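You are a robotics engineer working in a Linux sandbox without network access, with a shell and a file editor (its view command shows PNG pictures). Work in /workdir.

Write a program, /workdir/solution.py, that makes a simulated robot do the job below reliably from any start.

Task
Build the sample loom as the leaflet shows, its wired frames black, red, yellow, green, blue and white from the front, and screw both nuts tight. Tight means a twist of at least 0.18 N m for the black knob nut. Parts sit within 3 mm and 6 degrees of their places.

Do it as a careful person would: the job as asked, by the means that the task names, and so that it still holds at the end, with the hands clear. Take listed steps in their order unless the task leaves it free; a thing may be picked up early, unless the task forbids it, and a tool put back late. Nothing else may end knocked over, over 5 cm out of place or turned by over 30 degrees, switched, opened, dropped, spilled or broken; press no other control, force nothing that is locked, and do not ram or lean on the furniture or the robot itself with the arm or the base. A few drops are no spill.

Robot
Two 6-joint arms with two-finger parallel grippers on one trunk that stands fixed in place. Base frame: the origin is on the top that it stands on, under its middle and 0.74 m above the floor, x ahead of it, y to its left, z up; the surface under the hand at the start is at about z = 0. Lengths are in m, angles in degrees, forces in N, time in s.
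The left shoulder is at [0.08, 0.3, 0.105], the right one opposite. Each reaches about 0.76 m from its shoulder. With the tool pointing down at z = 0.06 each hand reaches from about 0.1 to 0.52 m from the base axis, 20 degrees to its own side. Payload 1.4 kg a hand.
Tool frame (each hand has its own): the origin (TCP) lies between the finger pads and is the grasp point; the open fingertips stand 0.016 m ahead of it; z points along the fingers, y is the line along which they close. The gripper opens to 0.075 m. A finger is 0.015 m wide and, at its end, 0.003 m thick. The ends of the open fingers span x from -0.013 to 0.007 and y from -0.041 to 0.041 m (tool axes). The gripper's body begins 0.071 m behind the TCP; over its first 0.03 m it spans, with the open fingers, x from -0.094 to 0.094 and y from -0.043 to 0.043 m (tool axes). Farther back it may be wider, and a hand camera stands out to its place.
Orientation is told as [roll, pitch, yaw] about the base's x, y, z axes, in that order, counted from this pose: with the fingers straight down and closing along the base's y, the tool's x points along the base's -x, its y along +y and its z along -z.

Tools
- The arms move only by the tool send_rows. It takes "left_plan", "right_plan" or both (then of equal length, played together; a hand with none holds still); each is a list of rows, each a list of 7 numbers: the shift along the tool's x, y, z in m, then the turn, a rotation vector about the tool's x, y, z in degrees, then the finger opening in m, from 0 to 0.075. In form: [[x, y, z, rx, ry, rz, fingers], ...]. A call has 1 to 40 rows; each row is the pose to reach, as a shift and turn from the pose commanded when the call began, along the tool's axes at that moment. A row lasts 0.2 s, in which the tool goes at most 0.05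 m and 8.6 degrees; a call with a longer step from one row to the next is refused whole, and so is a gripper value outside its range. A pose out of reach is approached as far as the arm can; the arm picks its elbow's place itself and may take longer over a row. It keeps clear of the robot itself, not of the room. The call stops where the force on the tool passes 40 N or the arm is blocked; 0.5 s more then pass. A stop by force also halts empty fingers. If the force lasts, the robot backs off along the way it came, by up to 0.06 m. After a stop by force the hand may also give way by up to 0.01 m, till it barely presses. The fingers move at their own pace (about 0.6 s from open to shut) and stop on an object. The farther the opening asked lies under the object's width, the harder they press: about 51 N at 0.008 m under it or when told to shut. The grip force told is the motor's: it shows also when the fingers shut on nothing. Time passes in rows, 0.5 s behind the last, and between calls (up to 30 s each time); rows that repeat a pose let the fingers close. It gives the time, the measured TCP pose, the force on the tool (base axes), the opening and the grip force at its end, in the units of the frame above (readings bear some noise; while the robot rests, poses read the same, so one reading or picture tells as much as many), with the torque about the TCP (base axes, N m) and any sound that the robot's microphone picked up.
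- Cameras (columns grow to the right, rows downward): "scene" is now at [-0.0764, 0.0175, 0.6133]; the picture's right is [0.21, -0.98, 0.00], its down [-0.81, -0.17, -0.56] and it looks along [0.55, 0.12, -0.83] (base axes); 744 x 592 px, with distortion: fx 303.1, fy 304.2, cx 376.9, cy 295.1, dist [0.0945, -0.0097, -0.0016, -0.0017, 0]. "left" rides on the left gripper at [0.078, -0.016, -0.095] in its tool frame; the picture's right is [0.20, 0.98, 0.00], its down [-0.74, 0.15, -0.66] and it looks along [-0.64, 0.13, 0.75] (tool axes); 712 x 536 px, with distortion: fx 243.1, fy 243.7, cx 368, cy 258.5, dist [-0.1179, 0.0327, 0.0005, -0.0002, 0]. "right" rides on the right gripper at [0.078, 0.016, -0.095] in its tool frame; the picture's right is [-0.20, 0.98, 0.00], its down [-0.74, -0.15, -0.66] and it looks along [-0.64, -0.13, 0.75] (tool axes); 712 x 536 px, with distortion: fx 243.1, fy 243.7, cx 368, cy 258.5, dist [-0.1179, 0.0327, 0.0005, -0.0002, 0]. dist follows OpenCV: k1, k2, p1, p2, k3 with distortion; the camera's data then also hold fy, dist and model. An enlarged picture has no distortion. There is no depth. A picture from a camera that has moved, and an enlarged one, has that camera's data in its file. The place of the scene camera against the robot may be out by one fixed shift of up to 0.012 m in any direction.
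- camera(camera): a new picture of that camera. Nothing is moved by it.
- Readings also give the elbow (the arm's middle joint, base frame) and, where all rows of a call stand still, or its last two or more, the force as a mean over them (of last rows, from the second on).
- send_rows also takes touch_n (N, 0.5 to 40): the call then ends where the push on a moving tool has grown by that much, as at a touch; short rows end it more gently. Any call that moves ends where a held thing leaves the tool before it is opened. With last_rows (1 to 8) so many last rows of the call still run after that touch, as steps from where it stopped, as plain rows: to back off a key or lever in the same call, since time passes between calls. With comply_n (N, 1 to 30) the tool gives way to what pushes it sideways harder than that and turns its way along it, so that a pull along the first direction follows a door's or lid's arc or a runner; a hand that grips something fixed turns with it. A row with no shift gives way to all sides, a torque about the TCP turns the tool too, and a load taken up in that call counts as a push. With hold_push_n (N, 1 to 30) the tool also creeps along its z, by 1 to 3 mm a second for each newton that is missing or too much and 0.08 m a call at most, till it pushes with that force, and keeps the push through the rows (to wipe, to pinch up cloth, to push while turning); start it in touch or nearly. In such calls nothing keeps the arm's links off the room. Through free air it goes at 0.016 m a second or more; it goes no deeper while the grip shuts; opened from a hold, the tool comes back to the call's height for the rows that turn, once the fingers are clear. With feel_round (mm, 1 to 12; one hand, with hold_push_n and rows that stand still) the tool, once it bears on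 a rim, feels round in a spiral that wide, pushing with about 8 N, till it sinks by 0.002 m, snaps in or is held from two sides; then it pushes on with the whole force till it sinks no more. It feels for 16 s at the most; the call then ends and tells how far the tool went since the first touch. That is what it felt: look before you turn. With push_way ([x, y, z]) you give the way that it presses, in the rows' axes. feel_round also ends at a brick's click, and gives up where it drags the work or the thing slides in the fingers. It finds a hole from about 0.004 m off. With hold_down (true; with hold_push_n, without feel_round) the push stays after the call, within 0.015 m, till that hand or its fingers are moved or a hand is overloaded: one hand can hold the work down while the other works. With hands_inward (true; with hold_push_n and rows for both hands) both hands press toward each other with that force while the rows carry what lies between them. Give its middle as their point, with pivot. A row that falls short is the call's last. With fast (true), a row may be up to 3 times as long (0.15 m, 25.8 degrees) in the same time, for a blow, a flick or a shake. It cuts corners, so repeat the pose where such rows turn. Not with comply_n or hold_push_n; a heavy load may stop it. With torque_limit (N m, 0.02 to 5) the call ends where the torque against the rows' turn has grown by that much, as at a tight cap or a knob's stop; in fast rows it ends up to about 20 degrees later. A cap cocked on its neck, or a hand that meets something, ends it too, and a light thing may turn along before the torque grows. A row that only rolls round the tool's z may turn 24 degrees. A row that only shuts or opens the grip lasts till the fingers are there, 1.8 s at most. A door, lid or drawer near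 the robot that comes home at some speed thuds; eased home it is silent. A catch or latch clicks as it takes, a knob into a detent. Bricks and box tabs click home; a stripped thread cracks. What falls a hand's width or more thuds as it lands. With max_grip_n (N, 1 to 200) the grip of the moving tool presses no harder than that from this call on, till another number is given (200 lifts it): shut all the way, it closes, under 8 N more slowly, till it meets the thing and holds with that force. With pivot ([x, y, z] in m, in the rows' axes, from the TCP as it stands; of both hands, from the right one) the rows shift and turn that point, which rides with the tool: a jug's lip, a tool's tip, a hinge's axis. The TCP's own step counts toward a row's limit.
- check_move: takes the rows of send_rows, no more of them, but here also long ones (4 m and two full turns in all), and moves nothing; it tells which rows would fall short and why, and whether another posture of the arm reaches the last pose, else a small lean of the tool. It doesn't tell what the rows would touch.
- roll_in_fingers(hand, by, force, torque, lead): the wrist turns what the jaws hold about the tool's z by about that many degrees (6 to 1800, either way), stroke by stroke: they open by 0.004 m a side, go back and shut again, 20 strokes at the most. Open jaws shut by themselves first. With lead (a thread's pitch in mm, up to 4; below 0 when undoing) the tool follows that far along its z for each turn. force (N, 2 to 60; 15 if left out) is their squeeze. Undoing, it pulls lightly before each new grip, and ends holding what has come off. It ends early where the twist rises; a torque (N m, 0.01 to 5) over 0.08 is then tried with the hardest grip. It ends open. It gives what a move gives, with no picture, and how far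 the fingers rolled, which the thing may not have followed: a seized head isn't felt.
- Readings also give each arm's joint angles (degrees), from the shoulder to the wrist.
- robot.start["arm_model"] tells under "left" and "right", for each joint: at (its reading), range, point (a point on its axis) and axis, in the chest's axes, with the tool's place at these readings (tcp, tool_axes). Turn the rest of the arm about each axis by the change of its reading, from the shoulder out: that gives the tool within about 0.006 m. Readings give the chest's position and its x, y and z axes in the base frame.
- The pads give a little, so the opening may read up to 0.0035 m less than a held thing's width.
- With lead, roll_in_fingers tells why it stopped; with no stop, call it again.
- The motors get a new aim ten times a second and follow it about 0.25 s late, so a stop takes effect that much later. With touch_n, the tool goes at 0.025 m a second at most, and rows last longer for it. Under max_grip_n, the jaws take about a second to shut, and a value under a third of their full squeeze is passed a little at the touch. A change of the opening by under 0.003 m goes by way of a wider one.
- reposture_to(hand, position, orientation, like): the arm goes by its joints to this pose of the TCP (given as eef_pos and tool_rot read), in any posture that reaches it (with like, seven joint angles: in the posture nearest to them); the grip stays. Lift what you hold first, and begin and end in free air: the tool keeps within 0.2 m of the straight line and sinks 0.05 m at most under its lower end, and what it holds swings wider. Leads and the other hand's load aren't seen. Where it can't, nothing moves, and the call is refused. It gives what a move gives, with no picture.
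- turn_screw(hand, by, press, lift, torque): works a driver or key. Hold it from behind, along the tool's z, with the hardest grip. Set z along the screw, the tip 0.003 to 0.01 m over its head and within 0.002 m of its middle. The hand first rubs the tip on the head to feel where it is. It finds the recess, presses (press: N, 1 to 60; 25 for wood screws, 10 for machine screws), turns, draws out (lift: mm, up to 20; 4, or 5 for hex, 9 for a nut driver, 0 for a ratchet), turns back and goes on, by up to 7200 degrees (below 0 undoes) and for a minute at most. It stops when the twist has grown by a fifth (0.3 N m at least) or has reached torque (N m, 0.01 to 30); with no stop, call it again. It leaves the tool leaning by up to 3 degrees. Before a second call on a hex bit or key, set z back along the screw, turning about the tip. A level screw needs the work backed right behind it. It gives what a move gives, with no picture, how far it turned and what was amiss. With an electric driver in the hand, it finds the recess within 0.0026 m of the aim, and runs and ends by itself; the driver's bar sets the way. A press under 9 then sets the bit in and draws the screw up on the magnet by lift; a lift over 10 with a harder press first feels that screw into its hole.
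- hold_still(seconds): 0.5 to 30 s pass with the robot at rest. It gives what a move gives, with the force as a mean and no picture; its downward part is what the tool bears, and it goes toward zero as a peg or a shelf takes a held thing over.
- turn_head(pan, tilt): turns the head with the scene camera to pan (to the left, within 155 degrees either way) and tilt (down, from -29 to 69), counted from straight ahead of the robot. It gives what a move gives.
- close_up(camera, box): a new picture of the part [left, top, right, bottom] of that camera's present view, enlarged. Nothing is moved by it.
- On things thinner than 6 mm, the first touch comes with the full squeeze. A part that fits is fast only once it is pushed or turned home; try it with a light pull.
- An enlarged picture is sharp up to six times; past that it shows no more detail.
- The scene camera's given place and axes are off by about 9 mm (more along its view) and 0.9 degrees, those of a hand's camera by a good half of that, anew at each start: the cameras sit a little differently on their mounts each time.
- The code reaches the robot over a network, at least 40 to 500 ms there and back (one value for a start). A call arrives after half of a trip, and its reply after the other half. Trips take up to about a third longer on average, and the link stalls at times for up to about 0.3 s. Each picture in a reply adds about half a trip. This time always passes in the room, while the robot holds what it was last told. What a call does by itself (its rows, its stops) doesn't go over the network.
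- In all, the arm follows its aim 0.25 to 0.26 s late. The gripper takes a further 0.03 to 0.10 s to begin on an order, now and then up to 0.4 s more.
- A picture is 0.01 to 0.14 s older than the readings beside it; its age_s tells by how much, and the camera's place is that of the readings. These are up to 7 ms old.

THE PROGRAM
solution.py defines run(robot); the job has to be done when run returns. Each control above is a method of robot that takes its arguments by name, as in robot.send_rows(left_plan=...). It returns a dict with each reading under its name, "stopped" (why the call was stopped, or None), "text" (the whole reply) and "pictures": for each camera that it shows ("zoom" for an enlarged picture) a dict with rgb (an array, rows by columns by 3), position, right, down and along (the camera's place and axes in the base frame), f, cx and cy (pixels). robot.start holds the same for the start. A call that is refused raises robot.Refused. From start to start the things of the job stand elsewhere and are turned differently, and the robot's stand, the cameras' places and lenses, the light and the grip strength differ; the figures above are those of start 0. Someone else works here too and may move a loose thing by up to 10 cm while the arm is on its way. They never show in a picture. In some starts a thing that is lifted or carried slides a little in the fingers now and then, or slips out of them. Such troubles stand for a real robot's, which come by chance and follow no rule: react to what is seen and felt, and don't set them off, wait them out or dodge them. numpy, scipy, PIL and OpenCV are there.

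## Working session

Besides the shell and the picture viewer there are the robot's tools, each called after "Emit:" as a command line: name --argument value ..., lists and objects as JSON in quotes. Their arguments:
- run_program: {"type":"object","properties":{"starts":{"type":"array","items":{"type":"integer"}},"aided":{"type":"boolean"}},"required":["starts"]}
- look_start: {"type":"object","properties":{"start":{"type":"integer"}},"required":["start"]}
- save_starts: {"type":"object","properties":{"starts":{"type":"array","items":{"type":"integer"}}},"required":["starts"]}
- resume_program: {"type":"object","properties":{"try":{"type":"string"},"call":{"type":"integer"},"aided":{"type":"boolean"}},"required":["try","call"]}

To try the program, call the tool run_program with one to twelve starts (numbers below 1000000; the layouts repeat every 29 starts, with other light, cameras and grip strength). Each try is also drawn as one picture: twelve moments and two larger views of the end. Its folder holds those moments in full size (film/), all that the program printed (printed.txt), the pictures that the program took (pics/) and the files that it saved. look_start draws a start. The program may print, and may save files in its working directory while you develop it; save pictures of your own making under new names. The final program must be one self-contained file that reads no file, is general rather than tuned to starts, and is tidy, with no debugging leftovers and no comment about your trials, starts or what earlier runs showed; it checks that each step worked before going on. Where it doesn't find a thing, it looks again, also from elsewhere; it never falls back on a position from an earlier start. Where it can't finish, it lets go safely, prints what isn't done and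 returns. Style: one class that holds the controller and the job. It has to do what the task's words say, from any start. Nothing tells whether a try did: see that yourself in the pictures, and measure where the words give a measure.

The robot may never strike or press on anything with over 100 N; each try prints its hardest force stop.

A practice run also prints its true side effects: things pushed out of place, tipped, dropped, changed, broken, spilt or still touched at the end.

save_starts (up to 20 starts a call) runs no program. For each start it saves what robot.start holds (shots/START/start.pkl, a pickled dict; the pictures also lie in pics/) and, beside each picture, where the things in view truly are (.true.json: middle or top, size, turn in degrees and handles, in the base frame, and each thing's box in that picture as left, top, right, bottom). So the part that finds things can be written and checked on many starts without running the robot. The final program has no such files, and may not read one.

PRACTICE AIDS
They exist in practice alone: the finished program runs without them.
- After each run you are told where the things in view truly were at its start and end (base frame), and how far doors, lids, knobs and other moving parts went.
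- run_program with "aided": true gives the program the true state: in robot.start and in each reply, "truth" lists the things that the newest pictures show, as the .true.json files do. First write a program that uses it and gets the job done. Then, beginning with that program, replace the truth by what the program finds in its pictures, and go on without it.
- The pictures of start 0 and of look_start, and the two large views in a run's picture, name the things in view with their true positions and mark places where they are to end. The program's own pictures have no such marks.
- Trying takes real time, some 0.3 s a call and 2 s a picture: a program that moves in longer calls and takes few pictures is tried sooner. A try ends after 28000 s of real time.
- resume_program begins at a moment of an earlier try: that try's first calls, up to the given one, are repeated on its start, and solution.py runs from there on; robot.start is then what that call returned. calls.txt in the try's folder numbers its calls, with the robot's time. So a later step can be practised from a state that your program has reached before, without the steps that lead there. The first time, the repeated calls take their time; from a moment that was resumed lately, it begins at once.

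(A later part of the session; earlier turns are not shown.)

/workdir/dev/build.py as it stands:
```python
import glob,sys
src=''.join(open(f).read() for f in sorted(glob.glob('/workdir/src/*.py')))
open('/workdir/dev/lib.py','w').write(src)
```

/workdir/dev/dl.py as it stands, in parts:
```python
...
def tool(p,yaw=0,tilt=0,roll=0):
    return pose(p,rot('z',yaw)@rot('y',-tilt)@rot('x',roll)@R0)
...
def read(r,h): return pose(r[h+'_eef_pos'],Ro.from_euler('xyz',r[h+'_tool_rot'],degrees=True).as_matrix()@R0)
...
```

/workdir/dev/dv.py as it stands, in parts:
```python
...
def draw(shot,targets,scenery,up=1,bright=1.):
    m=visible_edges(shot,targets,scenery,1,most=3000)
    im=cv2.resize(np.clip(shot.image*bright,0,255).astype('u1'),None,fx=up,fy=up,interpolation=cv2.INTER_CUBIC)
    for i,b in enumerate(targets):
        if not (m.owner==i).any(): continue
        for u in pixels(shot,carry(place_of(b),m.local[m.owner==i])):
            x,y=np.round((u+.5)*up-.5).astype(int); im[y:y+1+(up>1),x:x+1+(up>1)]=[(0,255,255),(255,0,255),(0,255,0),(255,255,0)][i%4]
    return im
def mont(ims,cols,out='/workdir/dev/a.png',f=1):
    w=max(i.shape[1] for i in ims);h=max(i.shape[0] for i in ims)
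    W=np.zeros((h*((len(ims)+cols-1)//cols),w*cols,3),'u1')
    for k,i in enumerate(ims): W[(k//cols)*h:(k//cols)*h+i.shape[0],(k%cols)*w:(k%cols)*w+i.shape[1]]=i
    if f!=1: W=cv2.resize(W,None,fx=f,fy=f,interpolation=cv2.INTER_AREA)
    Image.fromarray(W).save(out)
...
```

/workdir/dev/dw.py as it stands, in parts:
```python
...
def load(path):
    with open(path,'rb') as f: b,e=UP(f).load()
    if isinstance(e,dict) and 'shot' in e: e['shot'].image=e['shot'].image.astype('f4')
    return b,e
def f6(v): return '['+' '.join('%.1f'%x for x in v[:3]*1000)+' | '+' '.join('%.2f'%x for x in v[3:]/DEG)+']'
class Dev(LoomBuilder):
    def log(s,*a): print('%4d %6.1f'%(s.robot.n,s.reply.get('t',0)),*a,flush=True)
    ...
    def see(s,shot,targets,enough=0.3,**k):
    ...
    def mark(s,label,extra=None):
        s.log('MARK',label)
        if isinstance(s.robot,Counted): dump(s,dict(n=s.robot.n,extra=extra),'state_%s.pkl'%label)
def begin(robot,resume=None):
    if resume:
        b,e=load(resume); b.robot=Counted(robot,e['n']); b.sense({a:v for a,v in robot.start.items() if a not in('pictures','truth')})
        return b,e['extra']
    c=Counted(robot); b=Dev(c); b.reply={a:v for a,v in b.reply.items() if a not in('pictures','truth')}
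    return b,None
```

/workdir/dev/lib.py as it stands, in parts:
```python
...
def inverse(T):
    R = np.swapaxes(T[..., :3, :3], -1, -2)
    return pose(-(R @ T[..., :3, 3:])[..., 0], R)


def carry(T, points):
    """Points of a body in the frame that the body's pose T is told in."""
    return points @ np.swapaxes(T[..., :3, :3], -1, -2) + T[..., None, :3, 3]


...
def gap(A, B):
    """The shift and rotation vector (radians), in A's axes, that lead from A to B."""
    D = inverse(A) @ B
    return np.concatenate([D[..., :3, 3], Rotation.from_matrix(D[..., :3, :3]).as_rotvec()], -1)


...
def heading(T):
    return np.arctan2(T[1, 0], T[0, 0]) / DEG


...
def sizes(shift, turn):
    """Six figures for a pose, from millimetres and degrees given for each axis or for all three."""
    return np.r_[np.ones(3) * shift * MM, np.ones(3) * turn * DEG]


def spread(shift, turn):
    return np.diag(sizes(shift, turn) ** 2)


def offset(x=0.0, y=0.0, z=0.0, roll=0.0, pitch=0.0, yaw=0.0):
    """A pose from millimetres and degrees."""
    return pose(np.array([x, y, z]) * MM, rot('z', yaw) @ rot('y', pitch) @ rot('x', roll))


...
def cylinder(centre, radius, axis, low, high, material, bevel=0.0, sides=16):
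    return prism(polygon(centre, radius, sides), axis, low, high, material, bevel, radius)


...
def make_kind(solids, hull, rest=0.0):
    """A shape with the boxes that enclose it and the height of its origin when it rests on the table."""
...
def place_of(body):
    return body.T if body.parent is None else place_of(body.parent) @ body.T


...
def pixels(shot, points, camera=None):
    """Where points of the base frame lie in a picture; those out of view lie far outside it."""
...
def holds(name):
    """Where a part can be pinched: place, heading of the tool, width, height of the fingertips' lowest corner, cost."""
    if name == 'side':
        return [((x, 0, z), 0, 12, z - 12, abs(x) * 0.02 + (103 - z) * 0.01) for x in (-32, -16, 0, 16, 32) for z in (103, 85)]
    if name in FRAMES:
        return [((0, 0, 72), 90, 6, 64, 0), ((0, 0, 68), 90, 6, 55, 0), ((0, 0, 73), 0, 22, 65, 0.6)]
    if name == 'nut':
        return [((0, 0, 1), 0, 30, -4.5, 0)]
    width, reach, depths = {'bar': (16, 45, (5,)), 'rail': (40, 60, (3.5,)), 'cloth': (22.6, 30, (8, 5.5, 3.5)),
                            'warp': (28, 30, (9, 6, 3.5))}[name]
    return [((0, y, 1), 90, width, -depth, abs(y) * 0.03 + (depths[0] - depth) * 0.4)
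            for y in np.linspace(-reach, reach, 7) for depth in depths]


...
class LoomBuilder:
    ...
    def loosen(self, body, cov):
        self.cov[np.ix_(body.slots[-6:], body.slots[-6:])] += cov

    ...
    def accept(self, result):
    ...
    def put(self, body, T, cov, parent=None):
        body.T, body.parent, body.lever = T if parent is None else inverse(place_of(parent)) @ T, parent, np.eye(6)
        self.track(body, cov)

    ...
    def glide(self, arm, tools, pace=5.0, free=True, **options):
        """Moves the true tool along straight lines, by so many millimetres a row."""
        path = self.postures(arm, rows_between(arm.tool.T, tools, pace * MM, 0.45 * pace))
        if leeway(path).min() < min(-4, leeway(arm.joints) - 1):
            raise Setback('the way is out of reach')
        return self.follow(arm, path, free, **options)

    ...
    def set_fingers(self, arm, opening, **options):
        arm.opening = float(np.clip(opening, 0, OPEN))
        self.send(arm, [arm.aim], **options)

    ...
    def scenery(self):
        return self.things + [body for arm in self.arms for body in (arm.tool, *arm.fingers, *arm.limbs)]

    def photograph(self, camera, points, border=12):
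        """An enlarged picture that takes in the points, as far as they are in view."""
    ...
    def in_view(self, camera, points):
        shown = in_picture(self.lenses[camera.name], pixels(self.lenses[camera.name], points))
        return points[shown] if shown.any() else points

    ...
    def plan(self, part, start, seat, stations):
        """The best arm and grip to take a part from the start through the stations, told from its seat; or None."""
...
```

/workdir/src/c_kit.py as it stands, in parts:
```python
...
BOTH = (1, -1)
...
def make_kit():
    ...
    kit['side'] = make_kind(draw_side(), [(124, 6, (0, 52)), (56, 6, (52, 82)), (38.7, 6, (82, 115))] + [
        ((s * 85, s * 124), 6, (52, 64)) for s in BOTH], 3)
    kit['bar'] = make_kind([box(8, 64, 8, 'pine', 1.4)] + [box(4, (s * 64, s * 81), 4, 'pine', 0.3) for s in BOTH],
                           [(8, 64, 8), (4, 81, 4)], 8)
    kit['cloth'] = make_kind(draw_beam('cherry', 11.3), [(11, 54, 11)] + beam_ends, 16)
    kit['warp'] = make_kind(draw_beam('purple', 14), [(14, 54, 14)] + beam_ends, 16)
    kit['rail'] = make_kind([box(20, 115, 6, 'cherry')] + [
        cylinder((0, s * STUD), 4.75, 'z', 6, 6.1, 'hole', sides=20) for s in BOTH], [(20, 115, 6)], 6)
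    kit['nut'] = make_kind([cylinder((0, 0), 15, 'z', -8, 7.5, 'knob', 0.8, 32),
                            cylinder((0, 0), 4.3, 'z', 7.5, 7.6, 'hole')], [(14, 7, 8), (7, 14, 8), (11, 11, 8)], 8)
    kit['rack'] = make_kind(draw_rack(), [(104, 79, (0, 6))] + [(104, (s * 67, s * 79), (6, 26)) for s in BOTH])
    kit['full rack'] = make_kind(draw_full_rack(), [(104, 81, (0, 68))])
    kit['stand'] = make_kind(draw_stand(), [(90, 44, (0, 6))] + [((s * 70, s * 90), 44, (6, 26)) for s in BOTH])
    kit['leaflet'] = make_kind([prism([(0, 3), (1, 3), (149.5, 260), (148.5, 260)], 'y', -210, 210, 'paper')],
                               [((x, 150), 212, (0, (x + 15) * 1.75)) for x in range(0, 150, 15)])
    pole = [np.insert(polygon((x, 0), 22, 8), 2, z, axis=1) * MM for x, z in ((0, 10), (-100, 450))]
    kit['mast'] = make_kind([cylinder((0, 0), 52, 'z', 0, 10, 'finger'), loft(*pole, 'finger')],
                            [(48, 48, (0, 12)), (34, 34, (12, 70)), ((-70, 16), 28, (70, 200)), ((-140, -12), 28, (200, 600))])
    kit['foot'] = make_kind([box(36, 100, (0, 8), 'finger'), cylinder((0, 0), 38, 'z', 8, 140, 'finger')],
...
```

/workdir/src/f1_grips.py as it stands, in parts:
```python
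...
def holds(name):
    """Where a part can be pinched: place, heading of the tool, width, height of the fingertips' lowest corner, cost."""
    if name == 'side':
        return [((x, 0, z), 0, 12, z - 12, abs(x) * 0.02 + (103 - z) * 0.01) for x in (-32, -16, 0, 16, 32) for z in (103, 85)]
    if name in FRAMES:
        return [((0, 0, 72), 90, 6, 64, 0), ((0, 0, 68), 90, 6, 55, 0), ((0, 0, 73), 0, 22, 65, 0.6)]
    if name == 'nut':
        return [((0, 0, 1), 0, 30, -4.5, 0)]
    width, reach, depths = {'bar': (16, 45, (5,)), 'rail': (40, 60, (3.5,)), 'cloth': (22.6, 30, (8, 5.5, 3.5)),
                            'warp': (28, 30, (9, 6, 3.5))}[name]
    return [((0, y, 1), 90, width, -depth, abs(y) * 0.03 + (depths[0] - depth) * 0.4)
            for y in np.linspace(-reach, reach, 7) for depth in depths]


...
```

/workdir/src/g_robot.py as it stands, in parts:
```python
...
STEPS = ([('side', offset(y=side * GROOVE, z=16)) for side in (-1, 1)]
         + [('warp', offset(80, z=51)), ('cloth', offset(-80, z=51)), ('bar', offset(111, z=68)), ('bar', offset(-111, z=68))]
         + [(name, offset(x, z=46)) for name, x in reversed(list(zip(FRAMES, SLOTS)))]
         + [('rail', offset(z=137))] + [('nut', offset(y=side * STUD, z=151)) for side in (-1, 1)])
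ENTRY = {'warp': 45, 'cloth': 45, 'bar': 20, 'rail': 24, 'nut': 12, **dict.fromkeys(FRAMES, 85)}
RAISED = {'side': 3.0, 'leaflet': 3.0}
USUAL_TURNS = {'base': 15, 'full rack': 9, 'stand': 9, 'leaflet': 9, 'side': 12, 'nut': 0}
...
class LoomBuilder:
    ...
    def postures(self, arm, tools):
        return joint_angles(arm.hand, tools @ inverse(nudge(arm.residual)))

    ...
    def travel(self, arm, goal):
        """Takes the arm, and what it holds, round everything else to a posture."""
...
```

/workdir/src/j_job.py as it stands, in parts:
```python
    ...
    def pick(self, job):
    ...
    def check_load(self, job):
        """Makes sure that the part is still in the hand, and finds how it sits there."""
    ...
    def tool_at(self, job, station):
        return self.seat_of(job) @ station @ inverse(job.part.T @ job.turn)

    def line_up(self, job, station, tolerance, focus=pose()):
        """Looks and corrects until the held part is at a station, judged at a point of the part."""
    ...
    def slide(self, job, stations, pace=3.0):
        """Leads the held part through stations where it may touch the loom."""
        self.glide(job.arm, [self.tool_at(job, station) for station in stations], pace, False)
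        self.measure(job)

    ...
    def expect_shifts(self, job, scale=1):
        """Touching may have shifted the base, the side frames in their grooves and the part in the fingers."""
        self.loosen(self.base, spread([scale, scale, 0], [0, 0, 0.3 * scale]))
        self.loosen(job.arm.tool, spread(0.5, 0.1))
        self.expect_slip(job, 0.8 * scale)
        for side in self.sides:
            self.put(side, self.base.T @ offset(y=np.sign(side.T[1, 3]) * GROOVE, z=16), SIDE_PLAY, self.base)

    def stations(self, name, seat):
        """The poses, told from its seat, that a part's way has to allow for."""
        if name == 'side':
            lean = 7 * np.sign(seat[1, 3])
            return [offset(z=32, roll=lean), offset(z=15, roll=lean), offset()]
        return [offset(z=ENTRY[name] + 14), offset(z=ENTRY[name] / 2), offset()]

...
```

```bash
cd /workdir; python3 - <<'E'
p='/workdir/src/j_job.py';s=open(p).read()
s=s.replace('''        return [offset(z=ENTRY[name] + 14)''','''        if name == 'nut':
            return [offset(z=28, yaw=STROKE / 2), offset(z=12, yaw=STROKE / 2), offset(z=6), offset(yaw=-STROKE / 2)]
        return [offset(z=ENTRY[name] + 14)''')
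open(p,'w').write(s)
p='/workdir/src/g_robot.py';s=open(p).read()
s=s.replace("RAISED = ","STROKE = 100\nRAISED = ",1)
open(p,'w').write(s)
E
python3 dev/build.py
cat > solution.py <<'E'
import sys; sys.path.insert(0,'/workdir/dev')
from dw import *
def run(robot):
    b,k=begin(robot,'/workdir/runs/015_start0/state_s13.pkl')
    name,seat=STEPS[14]
    try:
        st=b.stations(name,seat)
        jobs=[b.plan(p,place_of(p),b.base.T@seat,st) for p in b.things if p.name==name and not p.seated]
        job=min(filter(None,jobs),key=lambda j:j.cost);job.seat=seat;arm=job.arm
        b.pick(job)
        b.travel(arm,b.postures(arm,b.tool_at(job,st[0])))
        b.check_load(job);b.expect_shifts(job)
        b.line_up(job,offset(z=16,yaw=50),sizes([.4,.4,1],[1,1,5]))
        b.mark('above',job)
        b.slide(job,[offset(z=8,yaw=50)],2)
        b.slide(job,[offset(z=6,yaw=50)],2)
        b.mark('on',job)
        b.slide(job,[offset(z=6,yaw=y) for y in range(40,-51,-10)],8)
        b.slide(job,[offset(z=17,yaw=-50)],3)
        b.mark('pulled',job)
    except Exception as e:
        print(traceback.format_exc()[-500:])
    print('\n'*40+' '*3000)
E
```

```text
(no output)
```

Emit:
resume_program --try "015_start0" --call 460

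```text
start 0: the program ran to its end; ended at 728 s after 34 calls; force stops 0; side effects: loom nut1 is still touched; picture: runs/016_start0/film.png
truly, at the start (base frame, m): loom base middle [0.391, 0.103, 0.078], turned -90.0 degrees; loom side frame middle [0.355, 0.474, 0.064], turned -90.0 degrees; loom side frame middle [0.355, 0.422, 0.064], turned -90.0 degrees; red heddle shaft middle [0.457, -0.142, 0.047], turned -90.0 degrees; yellow heddle shaft middle [0.352, -0.142, 0.047], turned -90.0 degrees; green heddle shaft middle [0.492, -0.142, 0.047], turned -90.0 degrees; blue heddle shaft middle [0.422, -0.142, 0.047], turned -90.0 degrees; black reed middle [0.527, -0.142, 0.047], turned -90.0 degrees; white raddle middle [0.387, -0.142, 0.047], turned -90.0 degrees; purple warp beam middle [0.3, -0.16, 0.016], turned -89.0 degrees; bare cloth beam middle [0.165, -0.063, 0.016], turned 120.0 degrees; cross bar middle [0.305, 0.316, 0.008], turned 0.0 degrees; cross bar middle [0.22, 0.369, 0.008], turned -178.0 degrees; top rail middle [0.331, 0.264, 0.006], turned 0.0 degrees; black knob nut middle [0.398, 0.363, 0.008], turned -113.0 degrees; black knob nut middle [0.452, 0.356, 0.008], turned -70.0 degrees
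truly, at the end (base frame, m): loom base middle [0.391, 0.103, 0.078], turned -90.0 degrees; loom side frame middle [0.391, 0.174, 0.074], turned -90.0 degrees; loom side frame middle [0.392, 0.032, 0.074], turned -90.0 degrees; red heddle shaft middle [0.367, 0.102, 0.087], turned -90.0 degrees; yellow heddle shaft middle [0.383, 0.103, 0.087], turned -90.0 degrees; green heddle shaft middle [0.399, 0.102, 0.087], turned -90.0 degrees; blue heddle shaft middle [0.415, 0.103, 0.087], turned -90.0 degrees; black reed middle [0.349, 0.102, 0.087], turned -90.0 degrees; white raddle middle [0.433, 0.102, 0.087], turned -90.0 degrees; bare cloth beam middle [0.311, 0.103, 0.051], turned 90.0 degrees; cross bar middle [0.502, 0.102, 0.068], turned -90.0 degrees; cross bar middle [0.28, 0.102, 0.068], turned 90.0 degrees; top rail middle [0.392, 0.103, 0.137], turned -90.0 degrees; black knob nut middle [0.398, 0.363, 0.008], turned -113.0 degrees; black knob nut middle [0.391, 0.204, 0.159], turned -139.0 degrees; leaflet middle [0.647, 0.259, 0.133], turned -89.0 degrees
```

```bash
cd /workdir; grep -v '^\s*$' runs/016_start0/printed.txt | cut -c1-150 | tail -62; cd dev; python3 - <<'E'
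from dv import *
import glob
f=sorted(glob.glob('/workdir/runs/016_start0/dbg/*nut.jpg'))
print([x.split('/')[-1] for x in f])
mont([np.array(Image.open(x)) for x in [f[1],f[2]]+f[-4:]],3,f=.6)
E
```

```text
 469  704.4    . send_rows left 22  F [-0.6, 1.1, -2.0] M [-0.04, 0.03, -0.02] w 0.0266 51.1 
 469  704.4       behind [-0.3   0.88 -1.42  0.93  0.67  0.59]
 470  704.4   see left nut OK score 0.50 sup 0.50 n 64 [-0.5 -0.1 0.1 | 0.13 0.05 -0.02] cpu 0.0
 471  704.4   see left base+side+side OK score 0.60 sup 0.60 n 152 [0.2 1.5 -1.3 | 0.34 0.06 -0.05] cpu 0.4
 471  704.4   see left nut OK score 0.55 sup 0.55 n 61 [-0.0 -0.0 -0.1 | 0.01 0.08 -0.00] cpu 0.0
 472  704.4   see scene base+side+side OK score 0.66 sup 0.67 n 433 [-0.1 -0.3 0.0 | 0.00 -0.00 0.17] cpu 0.1
 472  704.4   see scene nut FAIL score 0.01 sup 0.01 n 16 [0.0 0.0 0.0 | 0.00 0.00 0.00] cpu 0.0
 472  704.4  at [-0.5 -0.2 25.7 | -0.39 0.25 49.56] +- [0.8 0.2 0.2 | 0.33 0.37 0.53] in hand [1.5 0.1 0.0 | 0.05 -1.30 -0.08]
 473  706.4    . send_rows left 1  F [0.7, -1.0, 0.8] M [-0.02, 0.03, -0.05] w 0.0266 51.1 
 473  706.4       behind [-0.23  0.37  0.65 -0.8   0.71  0.35]
 474  707.2    . send_rows left 1  F [0.4, -1.1, 0.2] M [0.0, -0.01, -0.02] w 0.0266 50.9 
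 474  707.2       behind [-0.14 -0.44  0.1  -0.3   0.48 -0.37]
 475  708.0    . send_rows left 1  F [1.4, 0.0, 0.1] M [-0.02, 0.06, 0.02] w 0.0266 51.2 
 475  708.0       behind [-0.15 -0.28  0.03 -0.07  0.56  0.31]
 476  708.8    . send_rows left 1  F [2.3, -0.9, -0.1] M [-0.07, 0.04, -0.02] w 0.0266 51.2 
 476  708.8       behind [-0.07 -0.23 -0.04  0.01  0.43 -0.7 ]
 477  709.6    . send_rows left 1  F [1.9, -0.5, 0.8] M [-0.05, 0.02, 0.03] w 0.0266 50.9 
 477  709.6       behind [-0.1  -0.26 -0.01 -0.04  0.49 -0.62]
 477  709.6   settled [-0.1 -0.1 0.8 | 0.23 -0.60 -0.61]
 478  709.6   see left base+side+side OK score 0.61 sup 0.61 n 160 [0.0 -0.3 -0.4 | -0.08 0.12 0.05] cpu 0.1
 478  709.6   see left nut OK score 0.55 sup 0.55 n 63 [-0.2 -0.0 0.0 | 0.10 0.01 -0.01] cpu 0.0
 479  709.6   see scene base+side+side OK score 0.67 sup 0.67 n 427 [0.0 0.0 0.0 | 0.01 -0.00 0.00] cpu 0.1
 479  709.6   see scene nut FAIL score 0.07 sup 0.08 n 18 [0.0 0.0 0.0 | 0.00 0.00 0.00] cpu 0.0
 479  709.6  at [-0.4 -0.0 17.3 | 0.58 -0.61 49.32] +- [0.7 0.2 0.2 | 0.31 0.34 0.53] in hand [1.4 0.1 0.2 | 0.11 -1.30 -0.12]
 480  711.1    . send_rows left 1  F [-1.4, 0.9, -0.1] M [0.01, 0.01, 0.0] w 0.0266 51.1 
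 480  711.1       behind [-0.08  0.67 -0.04 -0.09  0.44  0.29]
 481  711.9    . send_rows left 1  F [-1.3, 0.3, -1.0] M [0.01, -0.01, 0.03] w 0.0266 50.9 
 481  711.9       behind [-0.1   0.51 -0.08 -0.01  0.56  0.01]
 482  712.7    . send_rows left 1  F [-1.2, 1.4, -0.6] M [-0.03, 0.02, 0.02] w 0.0266 51.1 
 482  712.7       behind [-0.13  0.47  0.04 -0.14  0.56 -0.34]
 482  712.7   settled [0.0 0.1 -0.2 | 0.43 -0.75 -0.35]
 482  712.7 MARK above
 483  714.3    . send_rows left 5  F [-1.0, -2.0, 2.6] M [0.01, -0.01, 0.04] w 0.0266 51.0 
 483  714.3       behind [ 0.72 -0.11  1.26 -1.37 -1.01 -0.01]
 484  714.3   see left base+side+side OK score 0.63 sup 0.63 n 144 [0.1 0.4 -0.1 | -0.05 0.14 0.16] cpu 0.4
 484  714.3   see left nut OK score 0.58 sup 0.58 n 62 [-0.5 0.0 0.1 | 0.08 0.05 0.00] cpu 0.0
 485  714.3   see scene base+side+side OK score 0.69 sup 0.69 n 440 [-0.1 -0.2 -0.0 | -0.00 0.00 -0.05] cpu 0.1
 485  714.3   see scene nut FAIL score 0.10 sup 0.10 n 18 [0.0 0.0 0.0 | 0.00 0.00 0.00] cpu 0.0
 485  714.3  at [-0.9 -1.7 13.5 | -0.13 -0.55 49.69] +- [0.8 0.2 0.3 | 0.33 0.37 0.53] in hand [1.2 0.0 0.6 | 0.10 -1.34 -0.09]
 486  716.9    . send_rows left 5  F [-4.0, -0.7, 5.5] M [0.0, 0.02, 0.06] w 0.0266 51.0 
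 486  716.9       behind [ 0.77  1.18  1.15 -1.24 -0.83  0.07]
 487  716.9   see left base+side+side OK score 0.61 sup 0.61 n 145 [-0.1 0.1 -0.1 | -0.03 0.12 -0.11] cpu 0.3
 487  716.9   see left nut OK score 0.58 sup 0.59 n 62 [0.2 0.0 -0.0 | 0.09 0.05 -0.00] cpu 0.0
 488  716.9   see scene base+side+side OK score 0.69 sup 0.69 n 436 [-0.1 -0.1 0.0 | -0.00 -0.00 0.07] cpu 0.1
 488  716.9   see scene nut FAIL score 0.11 sup 0.11 n 18 [0.0 0.0 0.0 | 0.00 0.00 0.00] cpu 0.0
 488  716.9  at [-1.1 -1.6 13.2 | -0.45 -0.65 49.66] +- [0.8 0.2 0.3 | 0.32 0.37 0.53] in hand [1.3 0.0 0.4 | 0.10 -1.38 -0.09]
 488  716.9 MARK on
 489  724.7    . send_rows left 31  F [-1.5, -0.1, -1.0] M [-0.01, 0.0, 0.03] w 0.0266 51.0 
 489  724.7       behind [ 0.02  1.02 -1.1   0.16 -0.74 -0.48]
 490  724.7   see left base+side+side OK score 0.66 sup 0.67 n 548 [-0.6 0.1 -1.0 | -0.00 -0.13 -0.21] cpu 0.7
 490  724.7   see left nut OK score 0.51 sup 0.52 n 62 [1.1 -0.1 -0.2 | -0.02 0.77 -0.03] cpu 0.0
 491  724.7   see scene base+side+side OK score 0.67 sup 0.68 n 453 [-0.0 0.0 0.1 | 0.01 -0.01 -0.03] cpu 0.1
 491  724.7   see scene nut OK score 0.32 sup 0.33 n 34 [1.1 -0.0 -0.3 | -0.02 -0.05 0.02] cpu 0.0
 491  724.7  at [-0.4 -0.1 8.5 | 0.82 0.74 -49.18] +- [0.1 0.1 0.1 | 0.28 0.24 0.51] in hand [2.9 0.1 -1.2 | -0.02 -2.11 -0.02]
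 492  727.4    . send_rows left 4  F [0.6, -3.6, -6.1] M [0.08, -0.16, 0.03] w 0.0266 51.1 
 492  727.4       behind [ 0.76 -0.02 -1.99  0.96 -1.49  0.36]
 493  727.4   see left base+side+side OK score 0.67 sup 0.67 n 529 [0.1 0.3 0.2 | -0.01 -0.01 0.17] cpu 0.2
 493  727.4   see left nut OK score 0.52 sup 0.52 n 61 [0.5 -0.0 -0.1 | 0.12 -0.19 -0.01] cpu 0.0
 494  727.4   see scene base+side+side OK score 0.69 sup 0.70 n 471 [0.0 -0.2 0.1 | 0.01 -0.00 -0.10] cpu 0.1
 494  727.4   see scene nut OK score 0.38 sup 0.38 n 38 [-0.2 -0.1 -0.1 | -0.00 0.11 -0.01] cpu 0.0
 494  727.4  at [-0.4 -0.2 8.4 | 0.77 0.74 -50.93] +- [0.1 0.1 0.1 | 0.28 0.24 0.51] in hand [3.0 0.2 -1.4 | 0.04 -2.06 -0.10]
 494  727.4 MARK pulled
['0462_5_left_nut.jpg', '0464_6_left_nut.jpg', '0468_7_left_nut.jpg', '0470_8_left_nut.jpg', '0471_0_left_nut.jpg', '0472_2_scene_nut.jpg', '0478_4_left_nut.jpg', '0479_6_scene_nut.jpg', '0484_8_left_nut.jpg', '0485_0_scene_nut.jpg', '0487_2_left_nut.jpg', '0488_4_scene_nut.jpg', '0490_6_left_nut.jpg', '0491_8_scene_nut.jpg', '0493_0_left_nut.jpg', '0494_2_scene_nut.jpg']
```

View /workdir/dev/a.png

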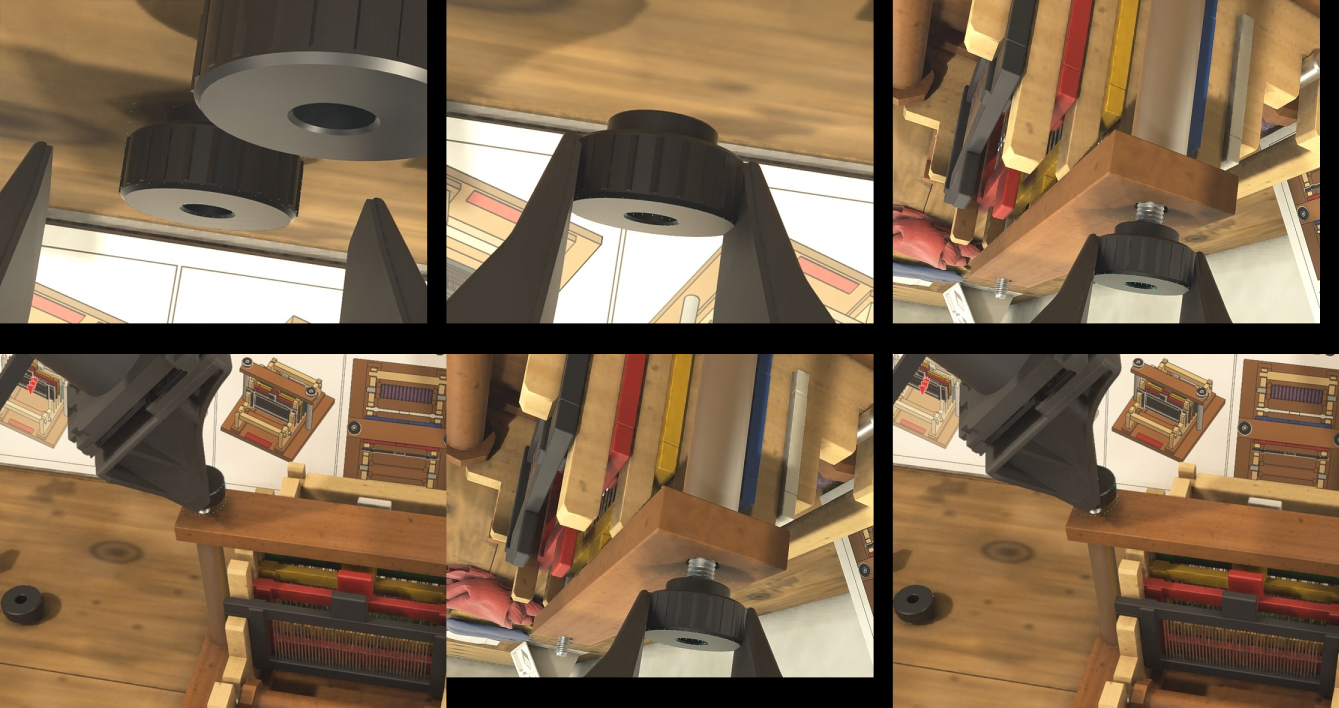

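```bash
cd /workdir/dev; grep -E "nut" ../runs/016_start0/printed.txt | head -5;  python3 - <<'E'
from dw import *
import json
print([t for t in json.load(open('/workdir/shots/0/pics/000_left.true.json'))['things'] if 'nut' in t['name']][:1])
def mk(R,r,h,top):
    return make_kind([cylinder((0,0),R,'z',h,top,'knob',0.8,32),cylinder((0,0),r,'z',-8,h,'knob',0.3,24),cylinder((0,0),4.3,'z',top,top+.1,'hole')],[(14,7,8)],8)
ims=[]
for f in ['0464_6_left_nut','0470_8_left_nut','0484_8_left_nut','0493_0_left_nut']:
    b,e=load('/workdir/runs/016_start0/dbg/'+f+'.pkl')
    t=e['targets'][0]
    for par in [(15,11,-3,8),(14,10,-3,8),(14,11,-3,8),(14,10,-4,8),(14,10,-2,8),(14.5,10,-3,8),(15,10,-3,8),(14,9,-3,8),(13.7,9.5,-3,8)]:
        t.shape=mk(*par); cov=b.cov.copy(); cov[np.ix_(t.slots,t.slots)]+=spread(1.5,.5)
        r=fit(e['shot'],[t],b.scenery(),cov,b.rng)
        print(f,par,'%.3f'%r.support,r.step[t.slots]*U)
    t.shape=mk(14,10,-3,8); b.cov=cov; b.accept(fit(e['shot'],[t],b.scenery(),cov,b.rng))
    im=draw(e['shot'],[t],b.scenery(),1,1.6); c=pixels(e['shot'],place_of(t)[None,:3,3])[0].astype(int)
    x=np.clip(c[0]-170,0,712-340);y=np.clip(c[1]-130,0,536-260)
    ims.append(cv2.resize(im[y:y+260,x:x+340],None,fx=2,fy=2,interpolation=cv2.INTER_NEAREST))
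mont(ims,2)
E
```

```text
 460  686.6 PICK nut left cost 0.6 grip [-5.79  0.   11.68] [ 0.64  0.   -0.77] [0. 1. 0.]
 462  693.0   see left nut OK score 0.68 sup 0.69 n 76 [-1.5 1.9 -1.3 | 0.30 -0.20 0.01] cpu 0.2
 464  695.0   see left nut OK score 0.59 sup 0.59 n 71 [-0.5 -0.0 -0.9 | 0.18 -0.10 -0.00] cpu 0.1
 468  699.0   see left nut OK score 0.48 sup 0.48 n 65 [1.2 -0.4 0.5 | 0.21 1.69 -0.10] cpu 0.1
 470  704.4   see left nut OK score 0.50 sup 0.50 n 64 [-0.5 -0.1 0.1 | 0.13 0.05 -0.02] cpu 0.0
[{'name': 'black knob nut', 'centre': [0.398, 0.363, 0.008], 'size': [0.03, 0.03, 0.016], 'yaw': -113.0, 'tilt': 0, 'foot_top_z': [0.0, 0.016], 'box': [425, 175, 461, 210]}]
0464_6_left_nut (15, 11, -3, 8) 0.570 [ 0.84  0.32 -1.03 -0.62  1.06 -0.  ]
0464_6_left_nut (14, 10, -3, 8) 0.627 [-0.52 -0.06 -0.73  0.06  0.54  0.  ]
0464_6_left_nut (14, 11, -3, 8) 0.637 [-0.51 -0.04 -0.74  0.04  0.53  0.  ]
0464_6_left_nut (14, 10, -4, 8) 0.606 [-0.35  0.01 -0.77  0.04  0.5   0.  ]
0464_6_left_nut (14, 10, -2, 8) 0.592 [-0.49 -0.04 -0.74  0.05  0.52  0.  ]
0464_6_left_nut (14.5, 10, -3, 8) 0.608 [-0.44  0.34 -0.79 -0.35  0.8   0.  ]
0464_6_left_nut (15, 10, -3, 8) 0.578 [ 1.19  0.4  -1.09 -0.57  1.06 -0.  ]
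0464_6_left_nut (14, 9, -3, 8) 0.637 [-0.37 -0.01 -0.76  0.03  0.53  0.  ]
0464_6_left_nut (13.7, 9.5, -3, 8) 0.636 [-2.32 -0.25 -0.38  0.05  0.48  0.  ]
0470_8_left_nut (15, 11, -3, 8) 0.589 [-1.75  0.62  2.85 -0.   -0.23 -0.02]
0470_8_left_nut (14, 10, -3, 8) 0.616 [-0.68  0.05  1.84  0.16 -1.24 -0.14]
0470_8_left_nut (14, 11, -3, 8) 0.559 [ 1.51  0.19 -0.85  0.11 -0.8  -0.09]
0470_8_left_nut (14, 10, -4, 8) 0.616 [-1.72  0.7   3.1  -0.1  -1.4   0.06]
0470_8_left_nut (14, 10, -2, 8) 0.583 [-1.    0.72  2.21 -0.15 -1.26  0.11]
0470_8_left_nut (14.5, 10, -3, 8) 0.610 [-0.54  0.76  1.54 -0.06 -0.65  0.03]
0470_8_left_nut (15, 10, -3, 8) 0.589 [-0.94  0.77  1.92 -0.03 -0.22  0.  ]
0470_8_left_nut (14, 9, -3, 8) 0.672 [ 1.28  0.2  -0.58  0.13 -0.85 -0.11]
0470_8_left_nut (13.7, 9.5, -3, 8) 0.666 [-0.08  0.39  1.18  0.04 -1.51 -0.05]
0484_8_left_nut (15, 11, -3, 8) 0.653 [-1.16  0.14  2.15 -0.04 -0.25  0.02]
0484_8_left_nut (14, 10, -3, 8) 0.673 [ 0.38  0.34  0.51 -0.21 -1.06  0.17]
0484_8_left_nut (14, 11, -3, 8) 0.666 [ 1.24 -0.14 -0.58 -0.   -0.86  0.01]
0484_8_left_nut (14, 10, -4, 8) 0.704 [-2.46  0.36  3.93 -0.02 -1.61  0.  ]
0484_8_left_nut (14, 10, -2, 8) 0.615 [-0.9   0.51  2.05 -0.19 -1.27  0.14]
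0484_8_left_nut (14.5, 10, -3, 8) 0.686 [-0.59  0.42  1.56 -0.19 -0.72  0.14]
0484_8_left_nut (15, 10, -3, 8) 0.656 [-1.42  0.46  2.5  -0.25 -0.36  0.2 ]
0484_8_left_nut (14, 9, -3, 8) 0.758 [ 0.85 -0.09 -0.08  0.03 -0.99 -0.02]
0484_8_left_nut (13.7, 9.5, -3, 8) 0.698 [ 0.22  0.09  0.79  0.04 -1.59 -0.03]
0493_0_left_nut (15, 11, -3, 8) 0.572 [-0.8   0.09  1.71 -0.07 -0.33  0.05]
0493_0_left_nut (14, 10, -3, 8) 0.634 [ 0.13 -0.09  0.82  0.13 -1.28 -0.1 ]
0493_0_left_nut (14, 11, -3, 8) 0.594 [ 2.28 -0.1  -1.7   0.03 -0.87 -0.02]
0493_0_left_nut (14, 10, -4, 8) 0.651 [-1.09  0.34  2.24  0.07 -1.43 -0.07]
0493_0_left_nut (14, 10, -2, 8) 0.608 [-0.33  0.01  1.34  0.16 -1.33 -0.14]
0493_0_left_nut (14.5, 10, -3, 8) 0.648 [-0.11  0.67  1.   -0.12 -0.74  0.08]
0493_0_left_nut (15, 10, -3, 8) 0.633 [-0.12 -0.01  0.92  0.1  -0.3  -0.08]
0493_0_left_nut (14, 9, -3, 8) 0.704 [ 1.93  0.08 -1.31  0.05 -0.93 -0.05]
0493_0_left_nut (13.7, 9.5, -3, 8) 0.692 [ 0.5   0.24  0.48 -0.02 -1.55  0.01]
```

View /workdir/dev/a.png

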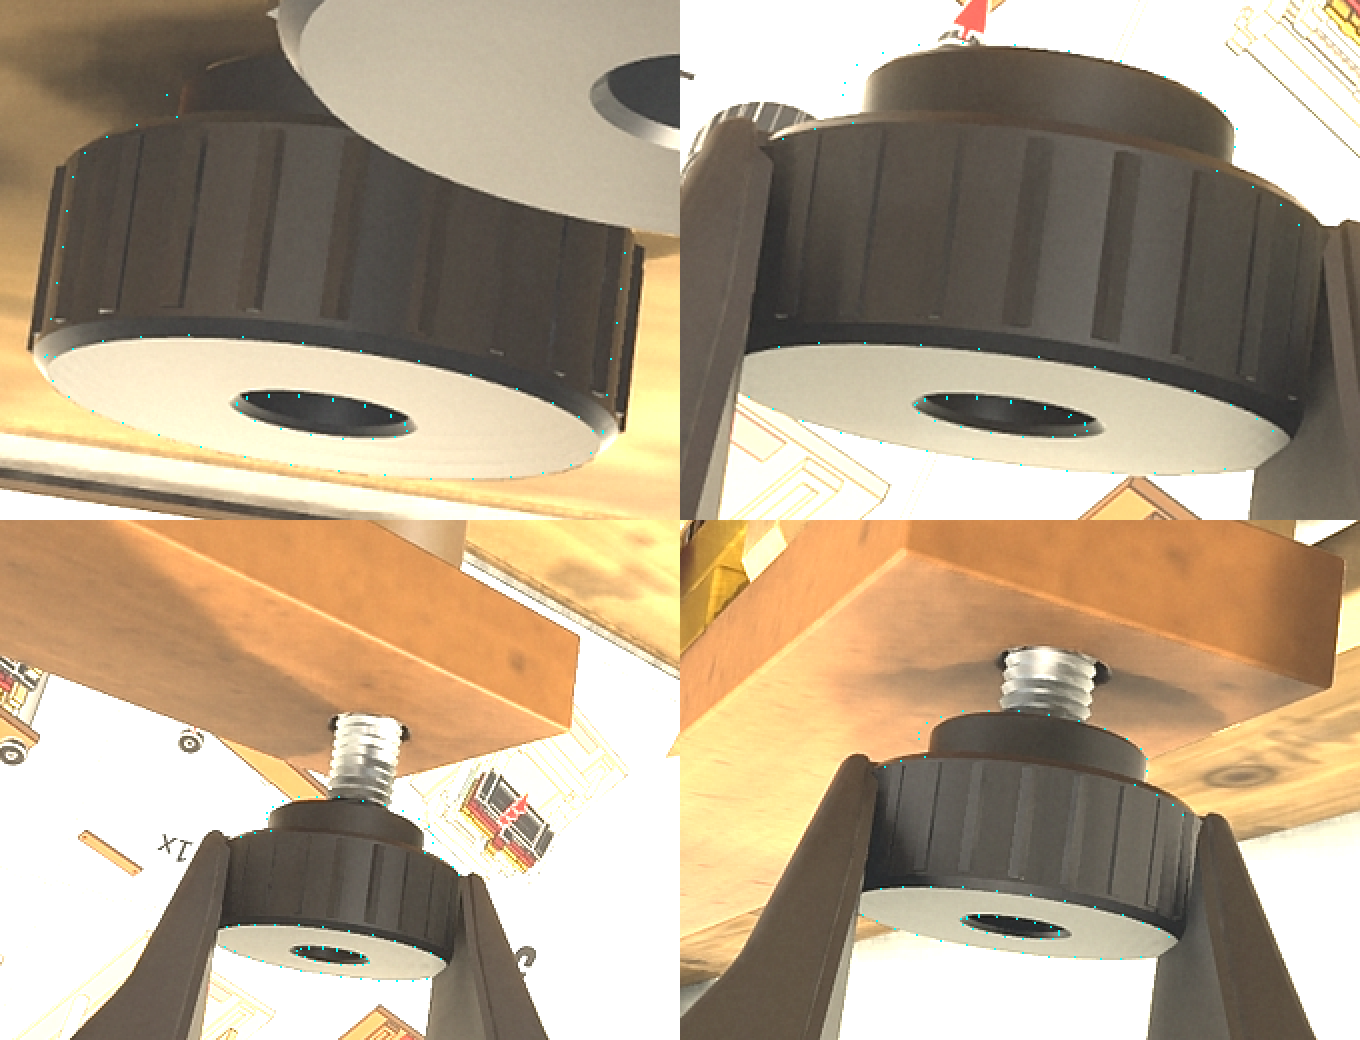

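```bash
cd /workdir/dev; python3 - <<'E'
from dw import *
def mk(R,r,h,c,hole):
    return make_kind([cylinder((0,0),R,'z',h+c,8-c,'knob',0,32),cylinder((0,0),R-c,'z',h,7.9,'knob',0,32),cylinder((0,0),r,'z',-8,h,'knob',0.2,24),cylinder((0,0),hole,'z',7.9,8,'hole')],[(14,7,8)],8)
D=[load('/workdir/runs/016_start0/dbg/'+f+'.pkl') for f in ['0462_5_left_nut','0464_6_left_nut','0468_7_left_nut','0470_8_left_nut','0484_8_left_nut','0493_0_left_nut']]
def ev(par):
    sh=mk(*par);o=[]
    for b,e in D:
        t=e['targets'][0];t.shape=sh;cov=b.cov.copy(); cov[np.ix_(t.slots,t.slots)]+=spread(1.5,.5)
        o.append(fit(e['shot'],[t],b.scenery(),cov,np.random.default_rng(0)).support)
    return np.mean(o)
p=[14.5,9,-3.5,1,4.4];best=ev(p);print(best)
for it in range(2):
    for i in range(1,5):
        for d in(-.5,-.25,.25,.5):
            q=list(p);q[i]+=d*(.6 if i>2 else 1);v=ev(q)
            if v>best: best,p=v,q
    print(p,best)
for R in(14.2,14.5,14.8,15):
    k=R/14.5;print(R,ev([R,p[1]*k,8-(8-p[2])*k,p[3],p[4]*k]),ev([R]+p[1:]))
E
```

```text
0.666449610126513
[14.5, 9.25, -3.25, 0.8499999999999999, 4.550000000000001] 0.7295357486955326
[14.5, 9.25, -3.0, 0.3999999999999998, 4.700000000000001] 0.7833999131969253
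14.2 0.7353870851670273 0.7587395937192501
14.5 0.7833999131969253 0.7833999131969253
14.8 0.7660821819005651 0.7664691931594274
15 0.724151132692219 0.7399593222263814
```

```bash
cd /workdir; python3 - <<'E'
p='/workdir/src/c_kit.py';s=open(p).read()
a=s.index("    kit['nut'] = ");b=s.index("    kit['rack'] =")
s=s[:a]+'''    kit['nut'] = make_kind([cylinder((0, 0), radius, 'z', low, high, material, 0, 32) for radius, low, high, material in (
        (9.2, -8, -3, 'knob'), (14, -3, 7.9, 'knob'), (14.5, -2.5, 7.4, 'knob'), (4.6, 7.9, 8, 'hole'))],
        [(14, 7, 8), (7, 14, 8), (11, 11, 8)], 8)
'''+s[b:]
open(p,'w').write(s)
p='/workdir/src/f1_grips.py';s=open(p).read()
s=s.replace("[((0, 0, 1), 0, 30, -4.5, 0)]","[((0, 0, 2), 0, 29, -4, 0)]")
open(p,'w').write(s)
E
python3 dev/build.py
cat > solution.py <<'E'
import sys; sys.path.insert(0,'/workdir/dev')
from dw import *
def run(robot):
    b,job=begin(robot,'/workdir/runs/016_start0/state_pulled.pkl')
    arm,nut=job.arm,job.part
    rail=[t for t in b.things if t.name=='rail'][0]
    try:
        b.slide(job,[offset(z=8,yaw=-50)],3)
        b.set_fingers(arm,.043)
        arm.load=None
        b.put(nut,b.base.T@job.seat@offset(z=8.4),spread([.15,.15,1],.3),b.base)
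        def at(yaw,dz=0): return place_of(nut)@offset(z=dz,yaw=yaw)@job.hold
        def look():
            b.expect=0
            b.loosen(b.base, spread([.5,.5,0],[0,0,.3]))
            pts=carry(place_of(nut),np.array(list(itertools.product(BOTH,BOTH,BOTH)))*[.035,.035,.02])
            shot=b.photograph(arm.camera,b.in_view(arm.camera,pts))
            b.see(shot,[b.base,rail]+b.sides);b.see(shot,[nut])
            b.log('NUT',f6(gap(job.seat,nut.T)),'tool',f6(gap(place_of(nut),arm.tool.T@inverse(job.hold))),'base',b.base.T[:2,3]*1000,heading(b.base.T))
        look()
        for k in range(19):
            b.glide(arm,[at(y) for y in np.linspace(-40,50,10)],17)
            if k%2==0: look()
            if k==13: b.mark('late',job)
            b.set_fingers(arm,0,max_grip_n=10)
            b.glide(arm,[at(y,-.5) for y in np.linspace(40,-50,10)],17,False)
            b.log('tool',f6(gap(place_of(nut),arm.tool.T@inverse(job.hold))))
            b.set_fingers(arm,.043)
            nut.T=nut.T@offset(z=-min(.55,gap(job.seat,nut.T)[2]*1000));b.loosen(nut,spread([0,0,.3],0))
        look()
        b.mark('down',job)
    except Exception as e:
        print(traceback.format_exc()[-500:])
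    print('\n'*40+' '*3000)
E
```

```text
(no output)
```

Emit:
resume_program --try "016_start0" --call 494

```text
start 0: the program ran to its end; ended at 976 s after 92 calls; force stops 0; side effects: none; picture: runs/017_start0/film.png
truly, at the start (base frame, m): loom base middle [0.391, 0.103, 0.078], turned -90.0 degrees; loom side frame middle [0.355, 0.474, 0.064], turned -90.0 degrees; loom side frame middle [0.355, 0.422, 0.064], turned -90.0 degrees; red heddle shaft middle [0.457, -0.142, 0.047], turned -90.0 degrees; yellow heddle shaft middle [0.352, -0.142, 0.047], turned -90.0 degrees; green heddle shaft middle [0.492, -0.142, 0.047], turned -90.0 degrees; blue heddle shaft middle [0.422, -0.142, 0.047], turned -90.0 degrees; black reed middle [0.527, -0.142, 0.047], turned -90.0 degrees; white raddle middle [0.387, -0.142, 0.047], turned -90.0 degrees; purple warp beam middle [0.3, -0.16, 0.016], turned -89.0 degrees; bare cloth beam middle [0.165, -0.063, 0.016], turned 120.0 degrees; cross bar middle [0.305, 0.316, 0.008], turned 0.0 degrees; cross bar middle [0.22, 0.369, 0.008], turned -178.0 degrees; top rail middle [0.331, 0.264, 0.006], turned 0.0 degrees; black knob nut middle [0.398, 0.363, 0.008], turned -113.0 degrees; black knob nut middle [0.452, 0.356, 0.008], turned -70.0 degrees
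truly, at the end (base frame, m): loom base middle [0.391, 0.103, 0.078], turned -90.0 degrees; loom side frame middle [0.391, 0.174, 0.074], turned -90.0 degrees; loom side frame middle [0.392, 0.032, 0.074], turned -90.0 degrees; red heddle shaft middle [0.367, 0.102, 0.087], turned -90.0 degrees; yellow heddle shaft middle [0.383, 0.103, 0.087], turned -90.0 degrees; green heddle shaft middle [0.399, 0.102, 0.087], turned -90.0 degrees; blue heddle shaft middle [0.415, 0.103, 0.087], turned -90.0 degrees; black reed middle [0.349, 0.102, 0.087], turned -90.0 degrees; white raddle middle [0.433, 0.102, 0.087], turned -90.0 degrees; purple warp beam middle [0.472, 0.104, 0.051], turned -90.0 degrees; bare cloth beam middle [0.311, 0.103, 0.051], turned 90.0 degrees; cross bar middle [0.502, 0.103, 0.068], turned -90.0 degrees; cross bar middle [0.28, 0.103, 0.068], turned 90.0 degrees; top rail middle [0.392, 0.103, 0.137], turned -90.0 degrees; black knob nut middle [0.398, 0.363, 0.008], turned -113.0 degrees; black knob nut middle [0.391, 0.204, 0.152], turned 142.0 degrees
```

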